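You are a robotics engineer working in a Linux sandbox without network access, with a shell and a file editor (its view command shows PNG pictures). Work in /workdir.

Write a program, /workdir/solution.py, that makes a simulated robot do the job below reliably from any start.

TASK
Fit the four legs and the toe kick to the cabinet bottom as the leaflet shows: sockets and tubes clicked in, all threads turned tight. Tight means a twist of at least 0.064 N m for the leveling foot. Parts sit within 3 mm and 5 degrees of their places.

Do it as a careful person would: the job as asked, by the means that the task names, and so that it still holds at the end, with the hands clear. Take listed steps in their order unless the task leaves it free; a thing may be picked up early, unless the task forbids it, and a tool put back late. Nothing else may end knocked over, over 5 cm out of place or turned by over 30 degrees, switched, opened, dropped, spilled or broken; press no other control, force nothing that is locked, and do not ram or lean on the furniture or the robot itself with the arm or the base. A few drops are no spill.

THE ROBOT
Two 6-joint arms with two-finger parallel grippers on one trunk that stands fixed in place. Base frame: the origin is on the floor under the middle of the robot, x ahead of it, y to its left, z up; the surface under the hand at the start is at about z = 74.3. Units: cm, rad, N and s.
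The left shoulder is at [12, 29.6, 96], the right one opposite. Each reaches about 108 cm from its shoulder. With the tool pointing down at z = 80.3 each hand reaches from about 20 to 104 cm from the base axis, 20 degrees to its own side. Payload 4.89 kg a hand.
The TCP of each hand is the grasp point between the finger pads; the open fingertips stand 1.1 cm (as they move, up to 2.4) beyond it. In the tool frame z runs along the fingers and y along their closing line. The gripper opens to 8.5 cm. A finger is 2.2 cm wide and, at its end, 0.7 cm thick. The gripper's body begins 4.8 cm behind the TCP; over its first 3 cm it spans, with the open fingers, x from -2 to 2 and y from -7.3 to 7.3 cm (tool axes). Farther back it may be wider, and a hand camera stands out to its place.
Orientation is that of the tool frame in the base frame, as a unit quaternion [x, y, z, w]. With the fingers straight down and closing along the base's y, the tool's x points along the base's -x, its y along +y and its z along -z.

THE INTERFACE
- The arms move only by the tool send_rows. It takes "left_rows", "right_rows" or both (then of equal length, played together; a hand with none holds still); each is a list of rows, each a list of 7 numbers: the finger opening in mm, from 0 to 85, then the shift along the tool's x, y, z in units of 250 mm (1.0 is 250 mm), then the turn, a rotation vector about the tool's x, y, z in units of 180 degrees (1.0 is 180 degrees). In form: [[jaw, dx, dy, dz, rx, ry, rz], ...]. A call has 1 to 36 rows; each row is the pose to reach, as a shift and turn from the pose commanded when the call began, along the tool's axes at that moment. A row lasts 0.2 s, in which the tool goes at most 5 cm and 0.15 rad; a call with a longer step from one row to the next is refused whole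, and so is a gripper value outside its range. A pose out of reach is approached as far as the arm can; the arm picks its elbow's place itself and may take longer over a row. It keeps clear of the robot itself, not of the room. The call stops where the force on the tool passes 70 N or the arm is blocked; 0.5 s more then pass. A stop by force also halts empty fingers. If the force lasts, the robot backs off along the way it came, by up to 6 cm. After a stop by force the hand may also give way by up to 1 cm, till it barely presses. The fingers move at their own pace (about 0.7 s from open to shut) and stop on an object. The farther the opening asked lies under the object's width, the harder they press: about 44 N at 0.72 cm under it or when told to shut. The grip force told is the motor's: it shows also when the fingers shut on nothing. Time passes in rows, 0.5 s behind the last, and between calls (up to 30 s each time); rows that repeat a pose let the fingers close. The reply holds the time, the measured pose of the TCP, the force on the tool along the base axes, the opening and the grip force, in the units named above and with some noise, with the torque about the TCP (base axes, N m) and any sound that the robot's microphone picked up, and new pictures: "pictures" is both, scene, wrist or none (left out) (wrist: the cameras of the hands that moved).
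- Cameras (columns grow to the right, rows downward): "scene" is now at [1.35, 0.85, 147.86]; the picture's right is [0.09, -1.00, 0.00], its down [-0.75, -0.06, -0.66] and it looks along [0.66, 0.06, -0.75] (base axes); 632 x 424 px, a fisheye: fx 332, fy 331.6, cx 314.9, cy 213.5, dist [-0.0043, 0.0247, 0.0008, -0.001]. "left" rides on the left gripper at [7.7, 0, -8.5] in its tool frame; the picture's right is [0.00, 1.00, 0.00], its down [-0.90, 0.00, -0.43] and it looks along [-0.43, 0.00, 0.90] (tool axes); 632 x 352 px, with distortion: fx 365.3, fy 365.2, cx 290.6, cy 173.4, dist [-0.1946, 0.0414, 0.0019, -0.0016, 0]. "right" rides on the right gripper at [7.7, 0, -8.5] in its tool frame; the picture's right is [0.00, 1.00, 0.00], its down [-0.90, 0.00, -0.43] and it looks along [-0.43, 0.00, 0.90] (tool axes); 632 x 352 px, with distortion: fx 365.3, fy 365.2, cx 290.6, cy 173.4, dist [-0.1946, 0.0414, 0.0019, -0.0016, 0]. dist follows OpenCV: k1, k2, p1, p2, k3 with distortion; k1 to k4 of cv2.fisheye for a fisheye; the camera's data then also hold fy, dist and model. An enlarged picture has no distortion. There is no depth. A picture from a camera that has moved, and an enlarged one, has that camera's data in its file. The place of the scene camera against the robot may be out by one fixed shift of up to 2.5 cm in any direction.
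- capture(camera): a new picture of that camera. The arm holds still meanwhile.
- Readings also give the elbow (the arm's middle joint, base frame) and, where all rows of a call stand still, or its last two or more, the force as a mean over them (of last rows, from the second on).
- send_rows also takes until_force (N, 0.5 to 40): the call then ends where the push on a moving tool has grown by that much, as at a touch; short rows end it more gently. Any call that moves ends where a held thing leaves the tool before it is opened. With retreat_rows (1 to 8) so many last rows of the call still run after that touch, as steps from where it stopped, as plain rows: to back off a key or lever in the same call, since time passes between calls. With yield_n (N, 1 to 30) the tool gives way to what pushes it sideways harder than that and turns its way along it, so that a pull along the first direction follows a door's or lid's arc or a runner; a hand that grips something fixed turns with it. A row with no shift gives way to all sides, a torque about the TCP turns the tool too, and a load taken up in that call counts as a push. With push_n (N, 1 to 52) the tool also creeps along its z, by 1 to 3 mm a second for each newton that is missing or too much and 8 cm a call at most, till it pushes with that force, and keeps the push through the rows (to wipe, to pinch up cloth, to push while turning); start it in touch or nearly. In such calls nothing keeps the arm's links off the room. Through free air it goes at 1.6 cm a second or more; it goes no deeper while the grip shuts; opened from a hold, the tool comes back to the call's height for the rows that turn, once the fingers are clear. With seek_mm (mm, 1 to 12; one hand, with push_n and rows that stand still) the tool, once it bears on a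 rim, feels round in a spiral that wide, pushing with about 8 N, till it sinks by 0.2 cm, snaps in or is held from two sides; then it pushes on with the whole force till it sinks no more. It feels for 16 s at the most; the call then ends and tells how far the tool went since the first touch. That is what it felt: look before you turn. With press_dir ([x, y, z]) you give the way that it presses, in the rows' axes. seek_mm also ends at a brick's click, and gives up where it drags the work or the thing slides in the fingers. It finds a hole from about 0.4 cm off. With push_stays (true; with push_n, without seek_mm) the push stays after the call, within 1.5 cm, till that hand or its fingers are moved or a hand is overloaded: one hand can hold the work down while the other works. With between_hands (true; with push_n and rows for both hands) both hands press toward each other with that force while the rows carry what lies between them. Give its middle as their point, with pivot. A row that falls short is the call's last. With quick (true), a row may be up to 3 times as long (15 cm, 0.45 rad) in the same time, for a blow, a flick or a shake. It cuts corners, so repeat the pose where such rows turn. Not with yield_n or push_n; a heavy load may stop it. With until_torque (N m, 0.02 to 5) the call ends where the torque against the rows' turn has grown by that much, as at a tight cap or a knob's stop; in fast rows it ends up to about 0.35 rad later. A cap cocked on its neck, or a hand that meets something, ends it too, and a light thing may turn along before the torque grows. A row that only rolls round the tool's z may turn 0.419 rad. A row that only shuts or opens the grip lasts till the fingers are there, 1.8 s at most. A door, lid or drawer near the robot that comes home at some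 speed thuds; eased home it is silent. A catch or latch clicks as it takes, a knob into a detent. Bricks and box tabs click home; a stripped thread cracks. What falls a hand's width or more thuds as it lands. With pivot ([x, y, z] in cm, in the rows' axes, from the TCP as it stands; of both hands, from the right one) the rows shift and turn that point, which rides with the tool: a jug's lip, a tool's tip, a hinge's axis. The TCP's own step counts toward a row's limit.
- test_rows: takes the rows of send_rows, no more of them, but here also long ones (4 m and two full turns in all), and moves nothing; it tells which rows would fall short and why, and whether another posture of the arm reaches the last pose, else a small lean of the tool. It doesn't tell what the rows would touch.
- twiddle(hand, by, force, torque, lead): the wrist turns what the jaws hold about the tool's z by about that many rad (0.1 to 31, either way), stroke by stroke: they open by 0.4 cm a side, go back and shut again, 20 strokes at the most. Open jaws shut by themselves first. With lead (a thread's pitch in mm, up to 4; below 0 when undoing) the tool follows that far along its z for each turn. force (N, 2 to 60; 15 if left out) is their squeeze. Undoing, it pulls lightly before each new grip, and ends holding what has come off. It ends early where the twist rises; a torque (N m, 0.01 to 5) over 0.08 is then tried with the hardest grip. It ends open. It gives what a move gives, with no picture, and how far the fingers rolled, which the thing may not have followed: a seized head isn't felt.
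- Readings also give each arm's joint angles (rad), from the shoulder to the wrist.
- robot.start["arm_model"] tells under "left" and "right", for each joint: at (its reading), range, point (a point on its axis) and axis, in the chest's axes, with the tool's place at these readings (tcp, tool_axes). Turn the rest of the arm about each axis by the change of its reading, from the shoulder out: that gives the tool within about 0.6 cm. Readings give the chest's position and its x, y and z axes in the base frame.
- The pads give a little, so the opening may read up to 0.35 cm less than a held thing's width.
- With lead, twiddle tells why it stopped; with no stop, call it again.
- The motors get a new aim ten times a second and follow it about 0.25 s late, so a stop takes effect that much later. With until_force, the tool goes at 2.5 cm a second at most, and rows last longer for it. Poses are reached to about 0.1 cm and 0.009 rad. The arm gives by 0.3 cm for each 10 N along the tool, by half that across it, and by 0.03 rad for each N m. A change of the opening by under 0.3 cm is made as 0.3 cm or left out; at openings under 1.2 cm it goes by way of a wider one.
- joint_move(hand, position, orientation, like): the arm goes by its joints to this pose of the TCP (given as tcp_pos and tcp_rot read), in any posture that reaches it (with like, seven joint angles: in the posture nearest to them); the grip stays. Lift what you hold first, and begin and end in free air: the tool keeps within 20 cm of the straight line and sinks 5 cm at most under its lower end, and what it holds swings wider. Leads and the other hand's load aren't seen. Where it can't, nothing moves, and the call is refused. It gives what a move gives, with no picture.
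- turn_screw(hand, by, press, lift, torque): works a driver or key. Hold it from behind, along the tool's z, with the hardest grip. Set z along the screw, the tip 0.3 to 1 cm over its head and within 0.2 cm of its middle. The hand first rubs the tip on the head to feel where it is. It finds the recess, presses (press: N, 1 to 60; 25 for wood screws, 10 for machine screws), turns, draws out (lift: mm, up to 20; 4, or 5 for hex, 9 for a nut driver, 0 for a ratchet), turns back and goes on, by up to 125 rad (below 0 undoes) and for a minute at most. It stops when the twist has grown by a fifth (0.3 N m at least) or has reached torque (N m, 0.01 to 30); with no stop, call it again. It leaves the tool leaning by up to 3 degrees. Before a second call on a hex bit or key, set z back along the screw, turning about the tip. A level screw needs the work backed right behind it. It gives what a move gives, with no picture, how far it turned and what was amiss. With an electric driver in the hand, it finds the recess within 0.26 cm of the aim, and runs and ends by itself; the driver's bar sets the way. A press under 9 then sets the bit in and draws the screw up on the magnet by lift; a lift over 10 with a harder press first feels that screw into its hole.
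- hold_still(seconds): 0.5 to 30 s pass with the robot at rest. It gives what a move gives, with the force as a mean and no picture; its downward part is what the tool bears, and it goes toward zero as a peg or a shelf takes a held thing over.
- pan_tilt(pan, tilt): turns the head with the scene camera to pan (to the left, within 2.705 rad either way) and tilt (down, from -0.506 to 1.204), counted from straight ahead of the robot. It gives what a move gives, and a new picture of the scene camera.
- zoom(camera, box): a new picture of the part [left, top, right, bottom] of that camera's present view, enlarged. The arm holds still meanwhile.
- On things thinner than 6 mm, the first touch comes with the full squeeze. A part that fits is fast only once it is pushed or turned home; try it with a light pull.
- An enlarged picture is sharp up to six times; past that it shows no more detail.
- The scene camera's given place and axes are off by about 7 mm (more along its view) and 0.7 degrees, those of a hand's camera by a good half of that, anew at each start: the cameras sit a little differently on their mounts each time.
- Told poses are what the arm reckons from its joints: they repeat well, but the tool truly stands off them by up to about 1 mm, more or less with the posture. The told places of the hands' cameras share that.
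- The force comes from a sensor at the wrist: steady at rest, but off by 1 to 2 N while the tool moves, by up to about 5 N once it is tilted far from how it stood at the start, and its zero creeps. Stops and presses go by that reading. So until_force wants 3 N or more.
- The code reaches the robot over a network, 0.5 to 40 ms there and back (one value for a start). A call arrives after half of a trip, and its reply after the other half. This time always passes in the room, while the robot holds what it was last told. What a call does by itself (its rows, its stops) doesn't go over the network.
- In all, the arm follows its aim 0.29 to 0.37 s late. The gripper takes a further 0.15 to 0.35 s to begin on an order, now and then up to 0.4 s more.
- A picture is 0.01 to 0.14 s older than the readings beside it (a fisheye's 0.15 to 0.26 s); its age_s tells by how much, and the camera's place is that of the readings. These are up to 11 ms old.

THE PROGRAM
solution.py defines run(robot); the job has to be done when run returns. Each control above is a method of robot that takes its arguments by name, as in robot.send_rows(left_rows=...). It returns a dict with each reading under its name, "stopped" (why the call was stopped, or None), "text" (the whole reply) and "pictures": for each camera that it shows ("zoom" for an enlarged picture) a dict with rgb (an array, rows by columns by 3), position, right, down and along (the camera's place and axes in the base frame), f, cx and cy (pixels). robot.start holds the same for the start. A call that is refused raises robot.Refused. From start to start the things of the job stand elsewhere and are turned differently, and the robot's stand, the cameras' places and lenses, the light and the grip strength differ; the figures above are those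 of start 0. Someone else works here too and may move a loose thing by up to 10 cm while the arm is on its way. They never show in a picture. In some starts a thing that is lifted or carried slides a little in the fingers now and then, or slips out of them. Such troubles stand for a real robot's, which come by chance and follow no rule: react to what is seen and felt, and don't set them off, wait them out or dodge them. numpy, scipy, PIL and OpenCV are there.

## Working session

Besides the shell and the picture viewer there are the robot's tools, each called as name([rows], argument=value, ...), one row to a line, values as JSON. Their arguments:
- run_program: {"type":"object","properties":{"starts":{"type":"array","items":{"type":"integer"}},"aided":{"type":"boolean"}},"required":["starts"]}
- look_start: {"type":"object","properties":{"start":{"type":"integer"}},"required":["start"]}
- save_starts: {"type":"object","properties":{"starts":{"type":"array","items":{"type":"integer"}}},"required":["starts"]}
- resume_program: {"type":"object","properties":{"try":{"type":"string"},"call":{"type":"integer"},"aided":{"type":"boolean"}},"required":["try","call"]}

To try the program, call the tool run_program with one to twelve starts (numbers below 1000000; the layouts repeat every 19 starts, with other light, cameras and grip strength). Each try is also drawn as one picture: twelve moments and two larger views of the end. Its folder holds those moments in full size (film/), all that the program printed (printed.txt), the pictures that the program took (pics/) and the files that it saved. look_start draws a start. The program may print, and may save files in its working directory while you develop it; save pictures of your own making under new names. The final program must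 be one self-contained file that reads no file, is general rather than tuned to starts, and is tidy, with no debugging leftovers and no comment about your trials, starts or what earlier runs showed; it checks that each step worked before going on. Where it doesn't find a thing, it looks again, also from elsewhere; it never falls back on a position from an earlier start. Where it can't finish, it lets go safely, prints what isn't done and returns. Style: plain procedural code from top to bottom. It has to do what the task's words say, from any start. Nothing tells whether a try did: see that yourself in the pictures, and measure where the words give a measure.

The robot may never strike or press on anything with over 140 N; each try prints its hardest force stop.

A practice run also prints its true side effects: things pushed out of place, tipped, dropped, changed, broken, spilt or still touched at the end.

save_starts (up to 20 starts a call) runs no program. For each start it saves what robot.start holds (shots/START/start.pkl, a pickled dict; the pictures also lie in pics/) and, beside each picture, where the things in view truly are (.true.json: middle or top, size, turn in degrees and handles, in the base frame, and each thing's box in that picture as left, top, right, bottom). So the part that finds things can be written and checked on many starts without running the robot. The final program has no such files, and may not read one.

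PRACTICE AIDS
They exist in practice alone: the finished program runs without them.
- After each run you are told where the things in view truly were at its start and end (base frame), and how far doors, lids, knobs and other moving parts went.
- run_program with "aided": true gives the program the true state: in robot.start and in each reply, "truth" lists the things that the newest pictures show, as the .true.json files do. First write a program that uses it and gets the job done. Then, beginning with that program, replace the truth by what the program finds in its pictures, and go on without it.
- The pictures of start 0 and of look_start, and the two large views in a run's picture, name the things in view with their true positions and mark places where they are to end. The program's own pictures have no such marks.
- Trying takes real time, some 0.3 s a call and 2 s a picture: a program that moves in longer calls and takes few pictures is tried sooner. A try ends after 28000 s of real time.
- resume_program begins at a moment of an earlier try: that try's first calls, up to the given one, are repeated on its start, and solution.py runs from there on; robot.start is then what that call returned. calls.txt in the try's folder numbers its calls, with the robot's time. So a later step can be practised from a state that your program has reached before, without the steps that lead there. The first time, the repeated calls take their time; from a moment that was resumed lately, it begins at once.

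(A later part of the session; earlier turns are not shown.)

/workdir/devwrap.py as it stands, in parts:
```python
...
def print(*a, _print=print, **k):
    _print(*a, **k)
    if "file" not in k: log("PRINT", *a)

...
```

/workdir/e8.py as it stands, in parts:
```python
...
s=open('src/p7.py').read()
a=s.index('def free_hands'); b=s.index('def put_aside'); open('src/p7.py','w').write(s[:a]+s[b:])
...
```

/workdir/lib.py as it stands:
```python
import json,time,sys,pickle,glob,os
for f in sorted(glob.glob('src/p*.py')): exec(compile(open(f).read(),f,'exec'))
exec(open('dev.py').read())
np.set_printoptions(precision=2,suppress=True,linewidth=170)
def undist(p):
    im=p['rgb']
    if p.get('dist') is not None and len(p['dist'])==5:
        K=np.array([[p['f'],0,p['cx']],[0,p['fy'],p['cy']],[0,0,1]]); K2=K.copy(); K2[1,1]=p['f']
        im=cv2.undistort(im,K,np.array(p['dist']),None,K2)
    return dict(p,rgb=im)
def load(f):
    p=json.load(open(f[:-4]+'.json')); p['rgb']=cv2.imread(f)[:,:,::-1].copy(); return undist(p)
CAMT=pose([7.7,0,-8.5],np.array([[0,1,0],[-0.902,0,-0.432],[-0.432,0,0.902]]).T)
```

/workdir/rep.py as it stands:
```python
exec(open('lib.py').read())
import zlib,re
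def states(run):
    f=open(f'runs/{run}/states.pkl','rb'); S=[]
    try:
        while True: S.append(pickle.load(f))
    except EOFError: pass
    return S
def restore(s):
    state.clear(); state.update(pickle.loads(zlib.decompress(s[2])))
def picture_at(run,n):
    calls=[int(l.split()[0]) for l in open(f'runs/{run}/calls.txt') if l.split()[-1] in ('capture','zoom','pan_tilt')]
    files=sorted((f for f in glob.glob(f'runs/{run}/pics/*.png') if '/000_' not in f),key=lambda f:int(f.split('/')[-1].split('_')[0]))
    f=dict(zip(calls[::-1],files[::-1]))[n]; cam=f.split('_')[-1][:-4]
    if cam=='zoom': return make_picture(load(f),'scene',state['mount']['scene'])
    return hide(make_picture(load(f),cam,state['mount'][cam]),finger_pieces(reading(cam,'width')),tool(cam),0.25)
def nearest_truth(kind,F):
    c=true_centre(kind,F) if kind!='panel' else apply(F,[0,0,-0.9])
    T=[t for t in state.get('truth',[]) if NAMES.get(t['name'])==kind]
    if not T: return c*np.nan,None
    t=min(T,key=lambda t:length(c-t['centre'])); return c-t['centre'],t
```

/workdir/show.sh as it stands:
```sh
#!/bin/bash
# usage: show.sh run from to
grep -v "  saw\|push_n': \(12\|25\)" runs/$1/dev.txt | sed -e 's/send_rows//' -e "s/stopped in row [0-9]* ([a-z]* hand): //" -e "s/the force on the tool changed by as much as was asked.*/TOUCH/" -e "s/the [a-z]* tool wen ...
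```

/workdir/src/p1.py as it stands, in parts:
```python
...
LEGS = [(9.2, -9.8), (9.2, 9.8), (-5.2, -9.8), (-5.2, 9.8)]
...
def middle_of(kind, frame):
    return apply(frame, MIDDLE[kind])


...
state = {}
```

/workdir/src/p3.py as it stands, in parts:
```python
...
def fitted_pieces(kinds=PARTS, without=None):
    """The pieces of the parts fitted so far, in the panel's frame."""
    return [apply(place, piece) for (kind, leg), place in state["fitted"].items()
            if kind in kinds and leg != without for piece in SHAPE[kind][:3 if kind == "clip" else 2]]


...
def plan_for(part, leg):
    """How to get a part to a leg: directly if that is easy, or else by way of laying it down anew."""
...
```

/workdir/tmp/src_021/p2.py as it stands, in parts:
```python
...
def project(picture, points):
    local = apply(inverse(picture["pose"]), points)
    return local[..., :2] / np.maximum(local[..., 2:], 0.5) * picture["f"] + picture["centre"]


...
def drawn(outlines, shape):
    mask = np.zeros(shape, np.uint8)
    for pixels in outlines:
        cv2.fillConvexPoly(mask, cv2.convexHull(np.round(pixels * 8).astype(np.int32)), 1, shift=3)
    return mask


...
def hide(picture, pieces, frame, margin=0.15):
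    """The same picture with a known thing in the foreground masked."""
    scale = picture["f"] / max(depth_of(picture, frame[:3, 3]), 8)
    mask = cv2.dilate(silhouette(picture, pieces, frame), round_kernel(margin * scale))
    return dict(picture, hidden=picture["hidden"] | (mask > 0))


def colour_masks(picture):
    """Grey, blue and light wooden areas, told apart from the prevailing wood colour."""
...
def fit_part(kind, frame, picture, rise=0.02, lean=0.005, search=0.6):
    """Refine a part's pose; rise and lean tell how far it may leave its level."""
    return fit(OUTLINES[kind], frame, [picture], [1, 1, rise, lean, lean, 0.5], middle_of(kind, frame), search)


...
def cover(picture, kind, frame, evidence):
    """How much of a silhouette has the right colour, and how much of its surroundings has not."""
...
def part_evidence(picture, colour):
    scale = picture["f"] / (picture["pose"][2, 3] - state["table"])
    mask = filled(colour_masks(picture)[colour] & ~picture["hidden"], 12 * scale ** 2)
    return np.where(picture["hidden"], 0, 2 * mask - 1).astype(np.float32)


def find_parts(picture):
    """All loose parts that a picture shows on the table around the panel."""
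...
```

```bash
cd /workdir && ./show.sh 028_start59 208 302 | cut -c1-200; echo; ./show.sh 028_start61 147 165 | cut -c1-200; sed -n 150,160p runs/028_start61/calls.txt; ls runs/028_start54/o017*
```

```text
[208 t468] r {'push_n': 10, 'seek_mm': 3} [56.36 15.7 81.27] F [-0.7, 0.2, 2.1] T [-0.03, -0.05, 0.01] w 4.28 ['went: [-0.08, -0.05, -4.13]', 'SANK']
[208 t468] let go at [-5.31 9.76 2.67]
[210 t471] ======== install foot (9.2, -9.8) cpu 28
[210 t471] plan ('foot', (9.2, -9.8)) right 0.5 [ 43.03 -20.28 75.71] None grasp tilt 0.00
[212 t476] plan ('foot', (9.2, -9.8)) right 0.5 [ 43.05 -20.24 75.7 ] right grasp tilt 0.00
[214 t482] r {'until_force': 7} [ 43.05 -20.21 77.43] F [0.0, 0.4, 0.8] T [-0.06, 0.0, 0.0] w 6.64 []
[215 t484] picked [ 43.05 -20.2 77.46] w 5.07
[217 t488] held foot share 0.89 moved [ 0.02 -0.03 -0.05] [ 0. -0. -0.7] [67.16 -0.23 94.12] err[ 0.06 -0.03 -0.08] tilt0/0 yaw14.1/-82.0
[217 t488] panel share 0.70 moved [-0.03 -0.02 0. ] 0.0001 [61.62 5.91 75.19] err[ 0.12 0.01 -0.01] tilt0/0 yaw0.1/-90.0
[222 t497] r {'until_force': 7} [70.78 -3.83 88.41] F [-0.8, -0.2, 5.0] T [-0.06, 0.05, -0.01] w 5.07 []
[222 t497] entered: off goal [-0.04 0.01 1.33]
[223 t499] r {'push_n': 4} [70.81 -3.91 88.36] F [-3.5, -0.8, 3.9] T [-0.07, 0.14, 0.02] w 5.07 []
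[223 t499] let go at [ 9.17 -9.86 8.73]
[227 t577] twiddle r {'hand': 'right', 'by': 25, 'torque': 0.11, 'lead': 4.0} [70.67 -3.91 87.13] F [-0.3, 0.7, 1.0] T [-0.09, -0.04, -0.01] w 7.36 ['fingers rolled: 18.5', 'strokes: 7']
[228 t604] twiddle r {'hand': 'right', 'by': 25, 'torque': 0.11, 'lead': 4.0} [70.63 -4.01 87.05] F [0.0, 0.4, 1.0] T [-0.06, 0.01, 0.0] w 7.36 ['fingers rolled: 2.304', 'strokes: 3', 'stopped: the tw
[231 t610] r {'until_force': 4} [70.82 -3.84 89.42] F [0.0, 0.0, 1.7] T [0.0, -0.01, 0.0] w 2.6 ["TOUCH
[232 t611] felt height 10.96
[232 t611] ======== install foot (9.2, 9.8) cpu 30
[232 t611] plan ('foot', (9.2, 9.8)) right 0.7 [ 45.72 -44.31 75.71] None grasp tilt 0.00
[234 t617] plan ('foot', (9.2, 9.8)) right 0.7 [ 45.74 -44.34 75.7 ] right grasp tilt 0.00
[236 t623] r {'until_force': 7} [ 45.77 -44.37 77.47] F [-0.3, 0.3, 1.3] T [-0.03, -0.05, 0.0] w 6.64 []
[237 t625] picked [ 45.77 -44.37 77.49] w 5.04
[240 t631] held foot share 0.96 moved [ 0.02 -0.05 -0.04] [ 0. -0. 2.1] [70.63 10.6 94.09] err[ 0.13 -0. -0.11] tilt1/1 yaw47.1/21.0
[240 t631] panel share 0.75 moved [ 0.17 0.19 -0. ] -0.0320 [61.79 6.1 75.19] err[ 0.09 0. -0.01] tilt0/0 yaw-1.7/-92.0
[242 t637] r {'until_force': 7} [71.26 15.63 88.43] F [-1.0, -0.3, 4.7] T [-0.08, 0.01, -0.02] w 5.04 []
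[242 t637] entered: off goal [-0.01 -0.02 1.34]
[243 t639] r {'push_n': 4} [71.26 15.59 88.38] F [-4.0, -1.9, 3.4] T [-0.03, -0.01, 0.0] w 5.04 []
[243 t639] let go at [9.43 9.46 8.74]
[247 t716] twiddle r {'hand': 'right', 'by': 25, 'torque': 0.11, 'lead': 4.0} [71.18 15.6 87.35] F [-0.4, 1.0, 0.7] T [-0.13, -0.06, 0.01] w 7.36 ['fingers rolled: 18.5', 'strokes: 7']
[248 t744] twiddle r {'hand': 'right', 'by': 25, 'torque': 0.11, 'lead': 4.0} [71.08 15.43 87.36] F [-0.1, 0.0, 0.9] T [0.01, -0.03, 0.0] w 7.36 ['fingers rolled: 2.217', 'strokes: 3', 'stopped: the t
[251 t750] r {'until_force': 4} [71.3 15.62 89.44] F [0.2, 0.8, 1.9] T [-0.11, 0.0, 0.0] w 2.63 ["TOUCH
[252 t751] felt height 10.98
[252 t751] ======== install foot (-5.2, -9.8) cpu 32
[252 t751] plan ('foot', (-5.2, -9.8)) right 0.5 [ 80.88 -22.17 75.71] None grasp tilt 0.00
[254 t756] plan ('foot', (-5.2, -9.8)) right 0.5 [ 80.76 -22.09 75.7 ] right grasp tilt 0.00
[256 t762] r {'until_force': 7} [ 80.79 -22.08 77.52] F [0.0, 0.4, 0.7] T [-0.04, -0.01, 0.0] w 6.64 []
[257 t765] picked [ 80.79 -22.08 77.53] w 5.01
[259 t769] held foot share 0.99 moved [-0.02 -0. -0.03] [ 0. -0. -2.] [52.58 -7.26 94.07] err[ 0.08 -0.06 -0.03] tilt0/0 yaw12.7/48.0
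[259 t769] panel share 0.70 moved [-0.25 0.03 0. ] -0.0392 [61.54 6.13 75.19] err[ 0.14 -0.07 -0.01] tilt0/0 yaw-4.0/-94.0
[264 t777] r {'until_force': 7} [55.64 -3.32 88.49] F [-1.3, 0.6, 1.1] T [-0.12, -0.03, 0.01] w 5.01 ["TOUCH
[264 t777] entered: off goal [-0.06 -0.04 1.36]
[265 t779] r {'push_n': 4} [55.59 -3.33 88.43] F [-3.6, -0.2, 4.0] T [-0.08, 0.29, 0.03] w 5.01 []
[265 t779] let go at [-5.99 -9.45 8.75]
[269 t858] twiddle r {'hand': 'right', 'by': 25, 'torque': 0.11, 'lead': 4.0} [55.58 -3.24 87.37] F [0.2, 0.8, 0.7] T [-0.1, 0.02, 0.0] w 7.39 ['fingers rolled: 18.5', 'strokes: 7']
[270 t885] twiddle r {'hand': 'right', 'by': 25, 'torque': 0.11, 'lead': 4.0} [55.63 -3.18 87.32] F [0.1, 0.7, 0.2] T [-0.09, 0.01, -0.01] w 7.39 ['fingers rolled: 2.217', 'strokes: 3', 'stopped: the 
[273 t891] r {'until_force': 4} [55.74 -3.22 89.46] F [-0.5, 0.8, 1.4] T [-0.14, -0.03, 0.0] w 2.63 ["TOUCH
[274 t892] felt height 10.99
[274 t892] ======== install foot (-5.2, 9.8) cpu 35
[274 t892] plan ('foot', (-5.2, 9.8)) right 0.8 [ 65.83 -26.09 75.71] None grasp tilt 0.00
[276 t897] plan ('foot', (-5.2, 9.8)) right 0.8 [ 65.77 -26.03 75.7 ] right grasp tilt 0.00
[278 t902] r {'until_force': 7} [ 65.78 -26.04 77.49] F [-0.1, 0.9, 0.8] T [-0.12, -0.03, -0.01] w 6.64 []
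[279 t905] picked [ 65.78 -26.08 77.51] w 5.07
[281 t910] held foot share 1.00 moved [ 0.04 -0.05 -0.09] [ 0. -0. -2.7] [53.3 19.85 94.08] err[ 0.1 -0.05 -0.12] tilt0/1 yaw27.4/-129.0
[281 t910] panel share 0.74 moved [ 0.14 0.08 -0. ] -0.0236 [61.68 6.2 75.19] err[ 0.18 0. -0.01] tilt0/0 yaw-5.3/-95.0
[284 t917] r {'until_force': 7} [57.34 16.51 88.49] F [-0.6, 0.0, 4.5] T [-0.12, 0.04, -0.01] w 5.07 []
[284 t917] entered: off goal [-0.03 0.03 1.33]
[285 t919] r {'push_n': 4} [57.38 16.46 88.42] F [-3.7, -4.1, 3.9] T [-0.05, -0.05, 0.01] w 5.07 []
[285 t919] let go at [-4.32 10.19 8.71]
[289 t996] twiddle r {'hand': 'right', 'by': 25, 'torque': 0.11, 'lead': 4.0} [57.27 16.49 87.22] F [0.2, 0.7, 0.3] T [-0.09, 0.01, -0.01] w 7.31 ['fingers rolled: 18.5', 'strokes: 7']
[290 t1023] twiddle r {'hand': 'right', 'by': 25, 'torque': 0.11, 'lead': 4.0} [57.23 16.38 87.12] F [0.5, 0.4, 0.6] T [-0.05, 0.06, -0.01] w 7.28 ['fingers rolled: 2.304', 'strokes: 3', 'stopped: the
[293 t1028] r {'until_force': 4} [57.4 16.47 89.44] F [0.1, 0.3, 0.9] T [-0.03, 0.03, 0.0] w 2.6 ["TOUCH
[294 t1030] felt height 10.96
[294 t1030] ======== board
[296 t1034] PRINT Trouble: the panel is not where it was
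[297 t1036] r {'until_force': 15} [50.84 -2.75 95.46] F [0.0, 0.9, 0.2] T [-0.13, -0.01, -0.02] w 8.51 []
[301 t1040] survey [59.07 5.29 75.19] tilt0 
[301 t1040] ======== board

[147 t322] ======== install tube (-5.2, -9.8) cpu 24
[147 t322] plan ('tube', (-5.2, -9.8)) left 1.1 [94.82 40.1 75.68] None grasp tilt 0.90
[150 t330] plan ('tube', (-5.2, -9.8)) left 1.1 [94.79 40.13 75.68] left grasp tilt 0.90
[152 t337] l {'until_force': 7} [92.93 41.19 76.79] F [-0.6, -0.9, 0.5] T [0.15, -0.07, 0.09] w 5.04 []
[153 t339] picked [92.93 41.2 76.8 ] w 3.41
[155 t346] l {} [70.32 12.55 93.32] F [0.3, -0.5, 0.0] T [0.07, 0.05, 0.0] w 0.0 ['heard: thud', 'the held thing left the tool']
[156 t348] PRINT Trouble: the tube slipped from the grip
[157 t351] l {'until_force': 15} [70.32 12.54 97.34] F [0.2, -0.2, -0.3] T [0.04, 0.01, 0.01] w 0.0 []
[161 t355] survey [76.46 15.91 75.2 ] tilt0 ccfffft
[161 t355] ======== install tube (-5.2, -9.8) cpu 31
[161 t355] plan ('tube', (-5.2, -9.8)) left 4.6 STAGE [82.86 37.81 75.69] None grasp tilt 1.50
[163 t366] plan ('tube', (-5.2, -9.8)) left 4.6 STAGE [82.85 37.87 75.68] left grasp tilt 1.50
[165 t371] l {'until_force': 7} [81.5 37.8 76.64] F [-0.3, 0.0, -0.1] T [0.01, -0.04, 0.01] w 4.99 []
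150 330.0 s capture
151 334.7 s send_rows
152 336.9 s send_rows
153 338.6 s send_rows
154 343.3 s send_rows
155 346.1 s send_rows
156 348.2 s hold_still
157 350.6 s send_rows
158 354.6 s send_rows
159 354.6 s zoom
160 354.6 s zoom
runs/028_start54/o0172_parts.jpg
runs/028_start54/o0174_parts.jpg
runs/028_start54/o0177_parts.jpg
runs/028_start54/o0179_parts.jpg
```

```bash
cd /workdir && ./show.sh 028_start57 100 300 | grep -v "panel share" | grep -B22 -A25 "didn't click" | cut -c1-200
```

```text
[109 t218] let go at [-5.23 9.8 -0.92]
[111 t221] ======== install tube (9.2, -9.8) cpu 19
[111 t221] plan ('tube', (9.2, -9.8)) left 1.0 [62.31 25.75 75.66] None grasp tilt 0.90
[114 t227] plan ('tube', (9.2, -9.8)) left 1.0 [62.26 25.75 75.65] left grasp tilt 0.90
[116 t234] l {'until_force': 7} [61. 23.97 76.75] F [0.6, -2.2, 1.1] T [0.13, 0.11, 0.13] w 5.04 []
[117 t236] picked [61. 23.97 76.76] w 3.4
[120 t242] held tube share 0.82 moved [-0.01 -0.05 0.05] [-0.1 0. 5.7] [80.35 -2.53 86.65] err[ 0.15 -0.03 0.05] tilt42/42 yaw158.1/150.0
[125 t253] l {'until_force': 7} [79.75 -8.35 83.55] F [1.8, -0.4, 6.3] T [0.34, 0.51, 0.02] w 3.4 []
[126 t254] l {'until_force': 7} [79.75 -8.35 83.55] F [1.7, -0.7, 6.8] T [0.37, 0.56, 0.04] w 3.4 []
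[126 t254] entered: off goal [-0.02 -0.01 0.24]
[129 t259] l {'push_n': 38} [79.74 -8.36 83.39] F [-0.6, 1.4, 36.6] T [0.28, 0.5, 0.01] w 3.4 ['heard: snap']
[132 t262] let go at [ 9.33 -9.87 0.92]
[134 t265] ======== install tube (9.2, 9.8) cpu 21
[134 t265] plan ('tube', (9.2, 9.8)) left 1.0 [89.26 38.03 75.66] None grasp tilt 0.90
[137 t272] plan ('tube', (9.2, 9.8)) left 1.0 [89.19 38.06 75.65] left grasp tilt 0.90
[140 t281] l {'until_force': 7} [88.76 35.91 76.73] F [0.3, -1.4, -0.2] T [0.14, 0.04, 0.01] w 5.04 []
[141 t283] picked [88.76 35.91 76.74] w 3.4
[144 t290] held tube share 0.88 moved [ 0.11 0.01 -0.09] [ 0. -8.2 0.1] [76.45 6.7 86.08] err[ 0.35 -0.1 -0.42] tilt51/42 yaw165.7/166.0
[147 t298] l {'until_force': 7} [78.98 11.48 84.09] F [1.7, -1.7, 4.5] T [0.22, 0.56, 0.04] w 3.4 ["TOUCH
[147 t298] entered: off goal [ 0.03 -0. 0.83]
[150 t303] l {'push_n': 38} [78.95 11.51 84.03] F [1.2, -0.6, 38.3] T [-0.01, 0.51, 0.02] w 3.4 []
[151 t305] l {'push_n': 51} [78.93 11.48 83.94] F [0.7, -0.2, 49.7] T [-0.11, 0.2, -0.13] w 3.4 []
[153 t307] PRINT Trouble: the tube didn't click in
[154 t312] l {'until_force': 15} [79.09 11.44 93.37] F [2.0, -1.8, 2.5] T [0.23, 0.5, 0.02] w 3.4 []
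[155 t313] l {'until_force': 15} [79.09 11.46 94.39] F [1.9, -1.3, 2.5] T [0.18, 0.5, -0.03] w 3.4 []
[156 t313] held tube share 0.91 moved [ 0.21 -0.07 0.16] [-0. 0. 4.6] [80.71 10.93 92.49] err[ 0.41 -0.07 0.09] tilt0/6 yaw164.7/161.0
[159 t323] l {'until_force': 3.5} [74.58 2.58 79.32] F [0.8, 2.1, -1.3] T [-0.36, 0.17, 0.06] w 3.4 ["TOUCH
[159 t323] let go at [-0.14 -3.77 1.52]
[162 t328] l {'until_force': 15} [74.66 2.58 87.34] F [0.9, 1.9, -2.6] T [-0.38, 0.22, 0.03] w 4.96 []
[167 t334] survey [71.46 1.04 75.19] tilt0 cffffttt
[167 t334] ======== install tube (9.2, 9.8) cpu 31
[167 t334] plan ('tube', (9.2, 9.8)) left 1.0 [73.9 0.82 77.76] None grasp tilt 0.90
[170 t348] plan ('tube', (9.2, 9.8)) left 1.0 [73.89 1.02 77.75] left grasp tilt 0.90
[172 t354] l {'until_force': 7} [74.99 2.92 78.89] F [0.8, 1.9, -2.5] T [-0.38, 0.22, 0.05] w 5.04 []
[173 t356] picked [74.99 2.93 78.91] w 3.36
[176 t362] held tube share 0.72 moved [-0.11 -0.08 -0.07] [-0. -0. 7.1] [78.65 16.57 86.34] err[ 0.15 0.07 -0.06] tilt43/43 yaw174.6/176.0
[181 t373] l {'until_force': 7} [79.48 11.18 83.66] F [2.7, -1.2, 5.3] T [0.22, 0.45, 0.05] w 3.36 []
[182 t374] l {'until_force': 7} [79.48 11.19 83.66] F [2.8, -1.6, 5.8] T [0.23, 0.48, 0.05] w 3.36 []
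[182 t374] entered: off goal [0. 0.03 0.19]
[185 t379] l {'push_n': 38} [79.46 11.2 83.5 ] F [3.4, -0.4, 37.6] T [0.17, 0.4, -0.03] w 3.36 ['heard: snap']
[187 t381] let go at [9.35 9.82 0.88]
[189 t384] ======== install tube (-5.2, -9.8) cpu 33
[189 t384] plan ('tube', (-5.2, -9.8)) left 1.1 [87.52 52.3 75.66] None grasp tilt 0.90
[192 t393] plan ('tube', (-5.2, -9.8)) left 1.1 [87.44 52.4 75.65] left grasp tilt 0.90
[194 t400] l {'until_force': 7} [86.45 50.5 76.79] F [0.3, -2.1, 0.6] T [0.16, 0.06, 0.06] w 5.04 []
[195 t402] picked [86.46 50.49 76.79] w 3.4
[198 t410] held tube share 0.79 moved [-0.08 -0.02 0.03] [-0. 0. 2.7] [ 60.71 -11.25 86.53] err[ 0.11 -0.05 -0.07] tilt43/43 yaw153.2/149.0
[203 t421] l {'until_force': 7} [65.36 -8.13 83.54] F [2.1, -1.5, 4.5] T [0.11, 0.36, -0.11] w 3.4 []
```

```bash
cd /workdir && cat ov.py; grep -n "saw" runs/028_start54/dev.txt | awk '{n=substr($1,index($1,"[")+1)+0; if(n>=120&&n<=205) print}' | grep tube | cut -c1-170; ls runs/028_start54/o01[6-9]*; python3 ov.py 028_start54 172_parts 174_parts 177_parts 179_parts
```

```text
import sys,glob,cv2,numpy as np
d=sys.argv[1]; ims=[]
for t in sys.argv[2:]:
    n,tag=t.split('_'); ims.append(cv2.imread(glob.glob(f'runs/{d}/o{int(n):04d}_{tag}*.jpg')[0]))
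h=max(i.shape[0] for i in ims); ims=[np.pad(i,((0,h-i.shape[0]),(0,0),(0,0))) for i in ims]
if len(ims)%2: ims.append(ims[0]*0)
cv2.imwrite('tmp/a.png',np.vstack([np.hstack(ims[i:i+2]) for i in range(0,len(ims),2)]))
102:[127 t250]   saw left tube 0.77 s1.00 [76.18 41.87 75.63] err[-0.02 -0.03 -0.07] tilt90/90 yaw32.8/102.0
103:[127 t250]   saw left tube 0.81 s1.00 [68.05 39.94 75.63] err[-0.05 -0.06 -0.07] tilt90/90 yaw125.9/-52.0
117:[148 t296]   saw left tube 0.79 s1.00 [67.99 40.01 75.64] err[-0.11  0.01 -0.06] tilt90/90 yaw161.1/-52.0
136:[179 t362]   saw left tube 0.55 s1.00 [93.68  8.51 75.64] err[ 0.08 -0.19 -0.06] tilt90/90 yaw-57.0/-171.0
140:[181 t367]   saw left tube 0.53 s1.00 [93.84  8.85 75.64] err[ 0.24  0.15 -0.06] tilt90/90 yaw170.6/-171.0
150:[203 t415]   saw left tube 0.65 s1.00 [93.69  8.55 75.64] err[ 0.09 -0.15 -0.06] tilt90/90 yaw-90.5/-171.0
runs/028_start54/o0168_parts.jpg
runs/028_start54/o0172_parts.jpg
runs/028_start54/o0174_parts.jpg
runs/028_start54/o0177_parts.jpg
runs/028_start54/o0179_parts.jpg
runs/028_start54/o0181_parts.jpg
runs/028_start54/o0186_held.jpg
runs/028_start54/o0192_parts.jpg
runs/028_start54/o0196_parts.jpg
runs/028_start54/o0198_parts.jpg
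```

View /workdir/tmp/a.png

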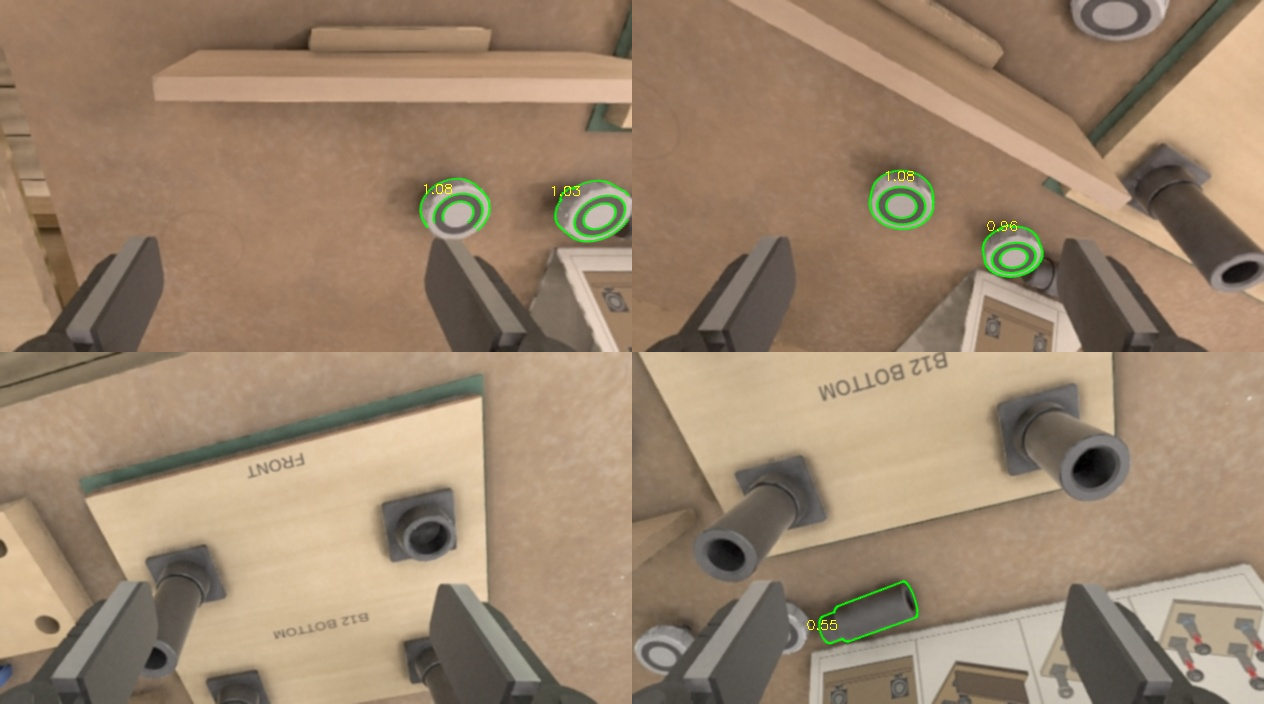

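```bash
cd /workdir && grep "saw.*tube\|prepared" runs/028_start54/dev.txt | head -14 | cut -c1-220; cat > t29.py <<'EOF'
exec(open('rep.py').read())
S=states('028_start54')
for c in (104,124,145,166):
    restore([s for s in S if s[0]==c and s[1]=='install'][0])
    for p in state['loose']:
        if p['kind']=='tube':
            pl=plan_for(p,LEGS[3]); print(c,middle_of('tube',p['pose']),p['pose'][:3,2],pl['cost'],pl.get('hand'),pl.get('stage') is not None)
for w in state['walls']: print(w[:, :2][[0,2,4,6]].round(1).tolist(), w[:,2].max())
EOF
python3 t29.py
```

```text
[35 t62]   saw scene tube 0.68 s0.75 [91.82 15.03 75.65] err[-0.08 -0.27 -0.05] tilt90/90 yaw-102.7/-86.0
[35 t62]   saw scene tube 0.89 s1.00 [57.68 48.08 75.64] err[ 0.18 -0.12 -0.06] tilt90/90 yaw69.5/-128.0
[35 t62]   saw scene tube 0.68 s1.00 [68.21 39.86 75.64] err[ 0.11 -0.14 -0.06] tilt90/90 yaw129.7/-52.0
[35 t62]   saw scene tube 0.63 s1.00 [76.36 41.75 75.64] err[ 0.16 -0.15 -0.06] tilt90/90 yaw-109.6/102.0
[35 t62]   saw scene tube 0.68 s1.00 [76.35 41.75 75.64] err[ 0.15 -0.15 -0.06] tilt90/90 yaw-81.8/102.0
[35 t62]   saw scene tube 0.68 s1.00 [68.21 39.9  75.64] err[ 0.11 -0.1  -0.06] tilt90/90 yaw114.0/-52.0
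[35 t62]   saw scene tube 0.68 s1.00 [91.93 15.08 75.64] err[ 0.03 -0.22 -0.06] tilt90/90 yaw-77.3/-86.0
[35 t62] prepared: table 73.95 holder True board True walls [([103.0, 58.0], 86), ([96.0, 21.0], 82), ([98.0, 21.0], 89), ([99.0, 21.0], 110)]
[106 t205]   saw left tube 0.66 s1.00 [93.69  8.62 75.64] err[ 0.09 -0.08 -0.06] tilt90/90 yaw-79.5/-171.0
[108 t210]   saw left tube 0.87 s1.00 [57.57 48.25 75.64] err[ 0.07  0.05 -0.06] tilt90/90 yaw69.5/-128.0
[127 t250]   saw left tube 0.77 s1.00 [76.18 41.87 75.63] err[-0.02 -0.03 -0.07] tilt90/90 yaw32.8/102.0
[127 t250]   saw left tube 0.81 s1.00 [68.05 39.94 75.63] err[-0.05 -0.06 -0.07] tilt90/90 yaw125.9/-52.0
[148 t296]   saw left tube 0.79 s1.00 [67.99 40.01 75.64] err[-0.11  0.01 -0.06] tilt90/90 yaw161.1/-52.0
[179 t362]   saw left tube 0.55 s1.00 [93.68  8.51 75.64] err[ 0.08 -0.19 -0.06] tilt90/90 yaw-57.0/-171.0
104 [57.68 48.08 75.64] [ 0.63  0.78 -0.  ] 1.1033901278239293 left False
104 [76.35 41.75 75.64] [ 0.2  -0.98 -0.  ] 1.1463556120543277 left False
104 [68.21 39.9  75.64] [-0.6  0.8 -0. ] 1.018433719310756 left False
104 [91.93 15.08 75.64] [-0.1  1.   0. ] 5.97956947071284 left False
124 [76.35 41.75 75.64] [ 0.2  -0.98 -0.  ] 1.146242517052676 left False
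124 [68.21 39.9  75.64] [-0.6  0.8 -0. ] 1.018322728961464 left False
124 [93.69  8.62 75.64] [-0.16  0.99  0.  ] inf None False
145 [93.69  8.62 75.64] [-0.16  0.99  0.  ] inf None False
145 [68.05 39.94 75.63] [-0.61  0.79 -0.  ] 1.019058305440953 left False
166 [93.69  8.62 75.64] [-0.16  0.99  0.  ] inf None False
[[100.0, 70.8], [121.0, 75.3], [105.5, 45.4], [126.5, 49.9]] 85.84241364765154
[[98.3, 43.8], [116.3, 42.0], [93.9, -1.0], [111.8, -2.7]] 81.94608137468401
[[100.0, 43.6], [116.3, 42.0], [95.6, -1.1], [111.8, -2.7]] 88.94608137468401
[[101.5, 43.4], [116.3, 42.0], [97.1, -1.3], [111.8, -2.7]] 109.8159306794442
```

View /workdir/runs/028_start54/film.png

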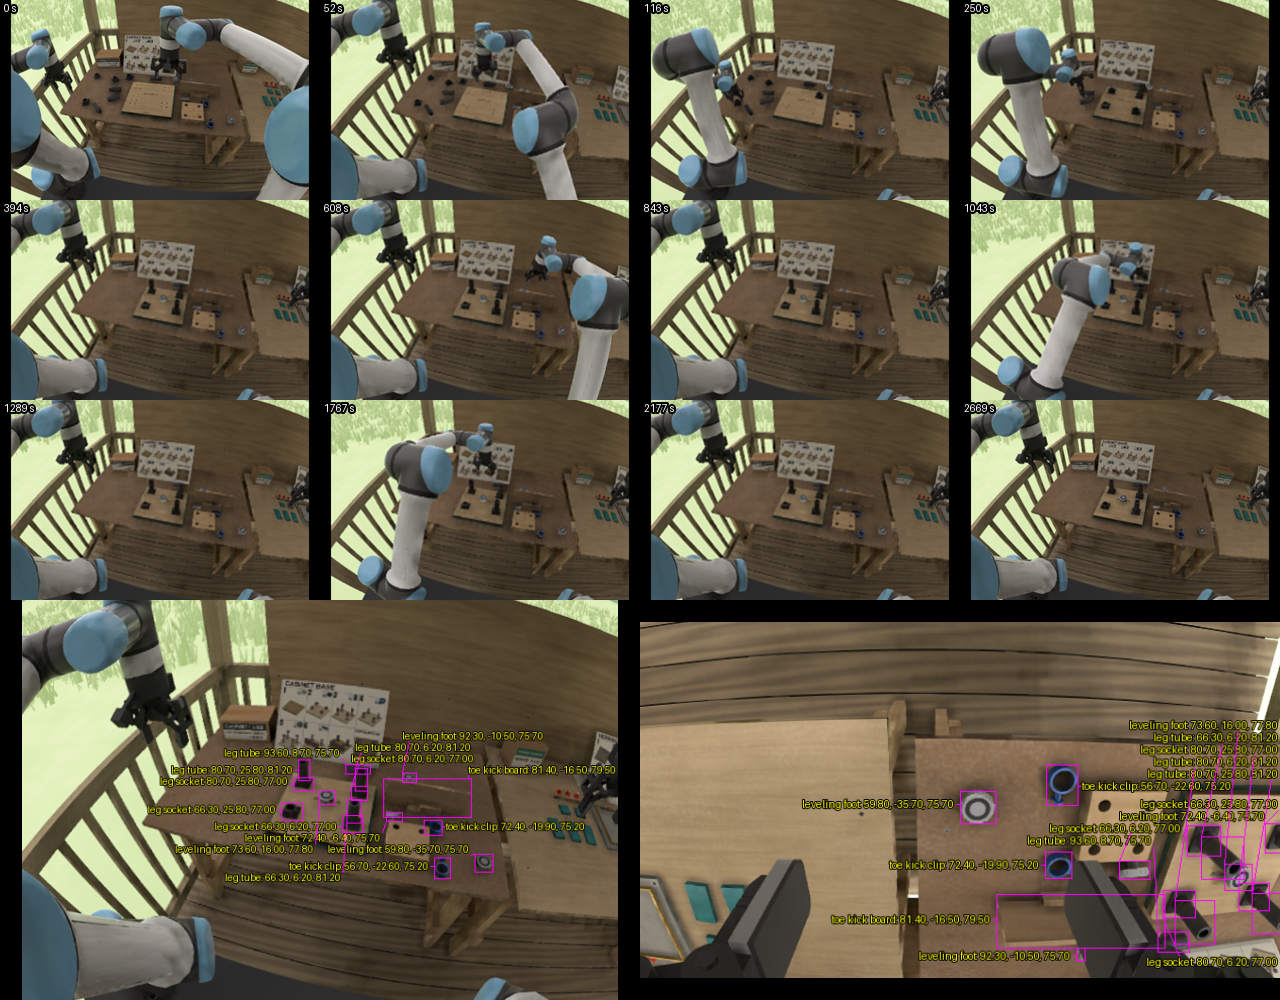

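```bash
cd /workdir && ls runs/028_start54/o0[12]* | sed -n 18,45p | tr '\n' ' '; python3 ov.py 028_start54 106_parts 168_parts 192_parts 181_parts; cp tmp/a.png tmp/b.png; python3 ov.py 028_start57 144_held 156_held
```

```text
runs/028_start54/o0192_parts.jpg runs/028_start54/o0196_parts.jpg runs/028_start54/o0198_parts.jpg runs/028_start54/o0201_parts.jpg runs/028_start54/o0203_parts.jpg runs/028_start54/o0205_parts.jpg runs/028_start54/o0209_parts.jpg runs/028_start54/o0211_parts.jpg runs/028_start54/o0214_parts.jpg runs/028_start54/o0216_parts.jpg runs/028_start54/o0218_parts.jpg runs/028_start54/o0222_parts.jpg runs/028_start54/o0224_parts.jpg runs/028_start54/o0227_parts.jpg runs/028_start54/o0229_parts.jpg runs/028_start54/o0231_parts.jpg runs/028_start54/o0235_parts.jpg runs/028_start54/o0237_parts.jpg runs/028_start54/o0240_parts.jpg runs/028_start54/o0242_parts.jpg runs/028_start54/o0244_parts.jpg runs/028_start54/o0247_parts.jpg runs/028_start54/o0249_parts.jpg runs/028_start54/o0252_parts.jpg runs/028_start54/o0254_parts.jpg runs/028_start54/o0256_parts.jpg runs/028_start54/o0260_parts.jpg runs/028_start54/o0262_parts.jpg 
```

View /workdir/tmp/b.png

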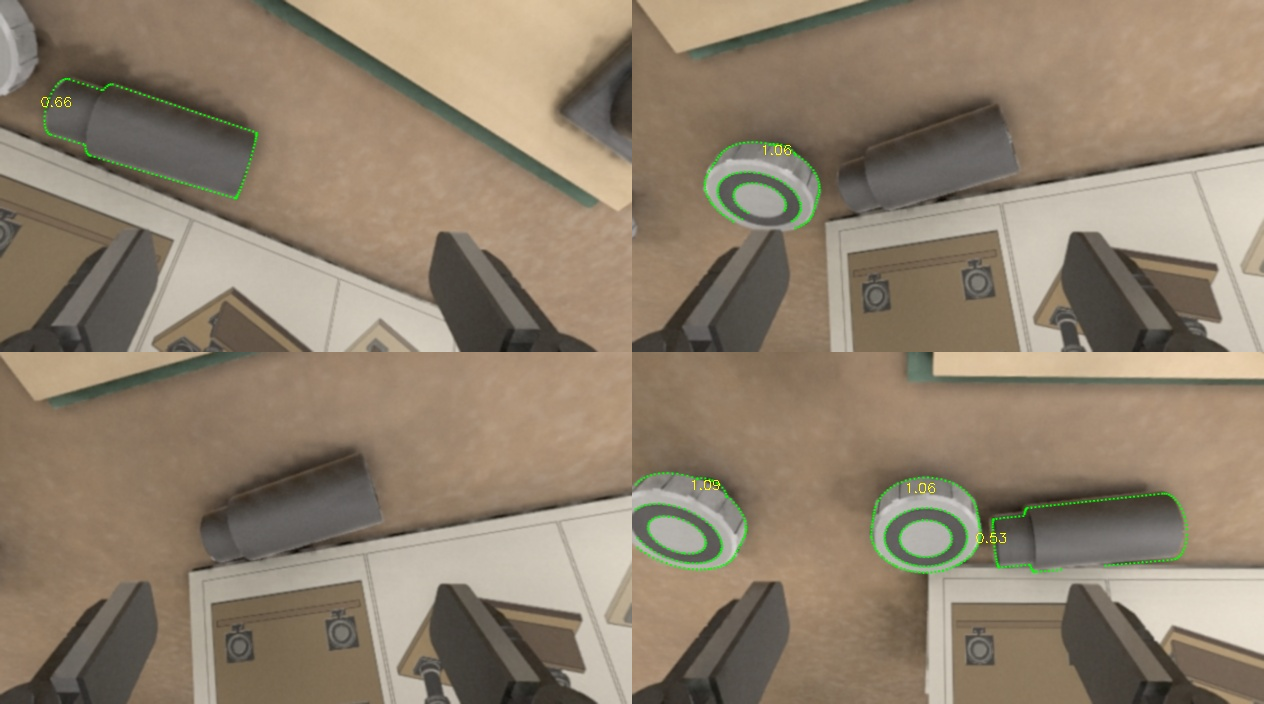

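View /workdir/tmp/a.png

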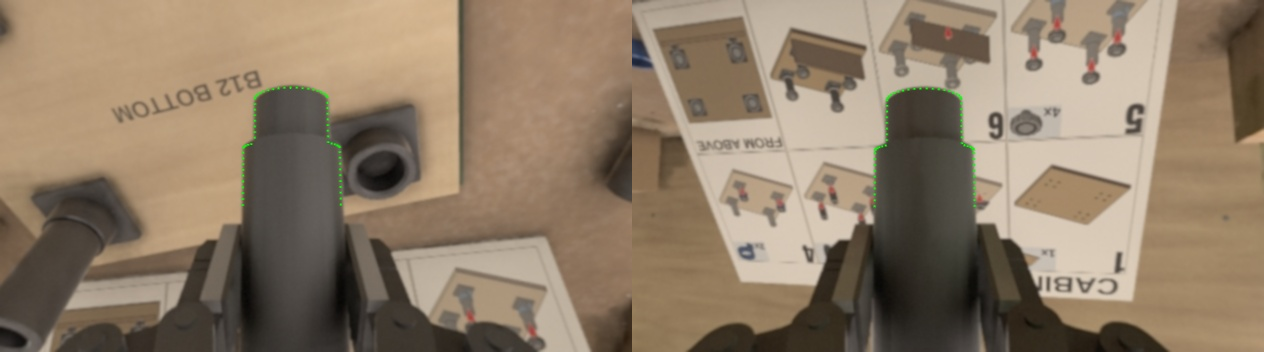

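```bash
cd /workdir && cat > t30.py <<'EOF'
exec(open('rep.py').read())
run='028_start54'
S=states(run)
_b=best_part
def best_part(picture,kinds,evidence,pixel):
    r=_b(picture,kinds,evidence,pixel); print('   seed',pixel,kinds,r and (r['kind'],round(r['score'],2))); return r
for n in (168,192):
    restore([s for s in S if s[0]==n and s[1]=='note'][0])
    pic=picture_at(run,n); pic=hide(pic,fitted_pieces(),state['panel'],0.3)
    F=find_parts(pic)
    old=[p for p in state['loose'] if p['kind']=='tube'][0]
    fr,e=fit_part('tube',old['pose'],pic); ev=part_evidence(pic,'grey')
    print(n,'edges',e,'cover',cover(pic,'tube',fr,ev))
    m=colour_masks(pic)
    im=np.dstack([m['grey']*255,(m['light']*120).clip(0,255),drawn([project(pic,w) for w in state['walls']],ev.shape)*255]).astype(np.uint8)
    cv2.imwrite(f'tmp/m{n}.png',np.hstack([im,np.dstack([(ev*120+120).astype(np.uint8)]*3)]))
cv2.imwrite('tmp/a.png',np.vstack([cv2.imread('tmp/m168.png'),cv2.imread('tmp/m192.png')]))
EOF
python3 t30.py; grep -h "held \(tube\|socket\|foot\|clip\)" runs/0{16,19,20,21,25,28}_*/dev.txt | python3 -c "
import sys,re
import numpy as np
for l in sys.stdin:
    v=re.findall(r'\[([^\]]*)\]',l)
    r=np.array(v[2].split(),float)
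    if np.hypot(r[0],r[1])>3: print(l.strip()[:200])
" | wc -l; grep "held \(tube\|socket\|foot\|clip\)" runs/0{19,20,21,25,28}_*/dev.txt | python3 -c "
import sys,re
import numpy as np
n=0
for l in sys.stdin:
    n+=1
    v=re.findall(r'\[([^\]]*)\]',l)
    r=np.array(v[2].split(),float)
    if np.hypot(r[0],r[1])>3: print(re.sub(' +',' ',l.strip())[5:].replace('/dev.txt:','')[:200])
print(n)
"
```

```text
   seed (np.int64(101), np.int64(183)) ['foot'] ('foot', np.float64(1.06))
   seed (np.int64(354), np.int64(134)) ['socket', 'tube'] None
168 edges 0.6285714285714286 cover (np.float64(0.8839422259983007), np.float64(0.6845088161209067))
   seed (np.int64(348), np.int64(132)) ['socket', 'tube'] None
192 edges 0.6187050359712231 cover (np.float64(0.9017857142857143), np.float64(0.6945781871467448))
10
019_start4[80 t168] held socket share 0.70 moved [0.04 0.17 0.1 ] [ 6.7 -1.9 -0.3] [78.56 26.01 84.95] err[-0.04 -0.19 0.75] tilt7/0 yaw-0.3/1.0
020_start5[57 t118] held socket share 0.80 moved [ 0.11 -0.03 0.18] [-1.1 -4.1 -0.1] [73.04 16.16 84.34] err[ 0.04 -0.04 0.14] tilt4/0 yaw-0.3/90.0
021_start1[313 t701] held clip share 1.00 moved [-0.05 -0. -0.06] [-0.1 13.7 -0.5] [64.44 8.07 94.64] err[ 0.14 -0.13 -0.16] tilt14/15 yaw-0.9/-91.0
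021_start16[73 t154] held socket share 0.84 moved [ 0.01 -0.02 0.19] [-1.2 -4.3 -0.4] [77.89 21.43 84.27] err[-0.01 0.03 0.17] tilt4/0 yaw-0.4/0.0
021_start18[229 t482] held clip share 1.00 moved [-0.28 0.21 0.15] [12.8 12.9 5.8] [64.52 7.03 94.94] err[0.02 0.13 0.04] tilt18/17 yaw7.7/-85.0
025_start45[156 t332] held tube share 0.87 moved [-0.15 -0.03 0.15] [-2.2 8.6 -0.6] [ 71.88 -12.22 88.06] err[-0.12 0.08 0.56] tilt42/51 yaw129.2/127.0
025_start48[214 t443] held tube share 0.71 moved [-0.35 0.04 -0.08] [-0.1 6.1 -3. ] [74.52 -3.89 82.82] err[ 0.02 0.11 -0.08] tilt84/84 yaw-52.3/33.0
028_start57[144 t290] held tube share 0.88 moved [ 0.11 0.01 -0.09] [ 0. -8.2 0.1] [76.45 6.7 86.08] err[ 0.35 -0.1 -0.42] tilt51/42 yaw165.7/166.0
625
```

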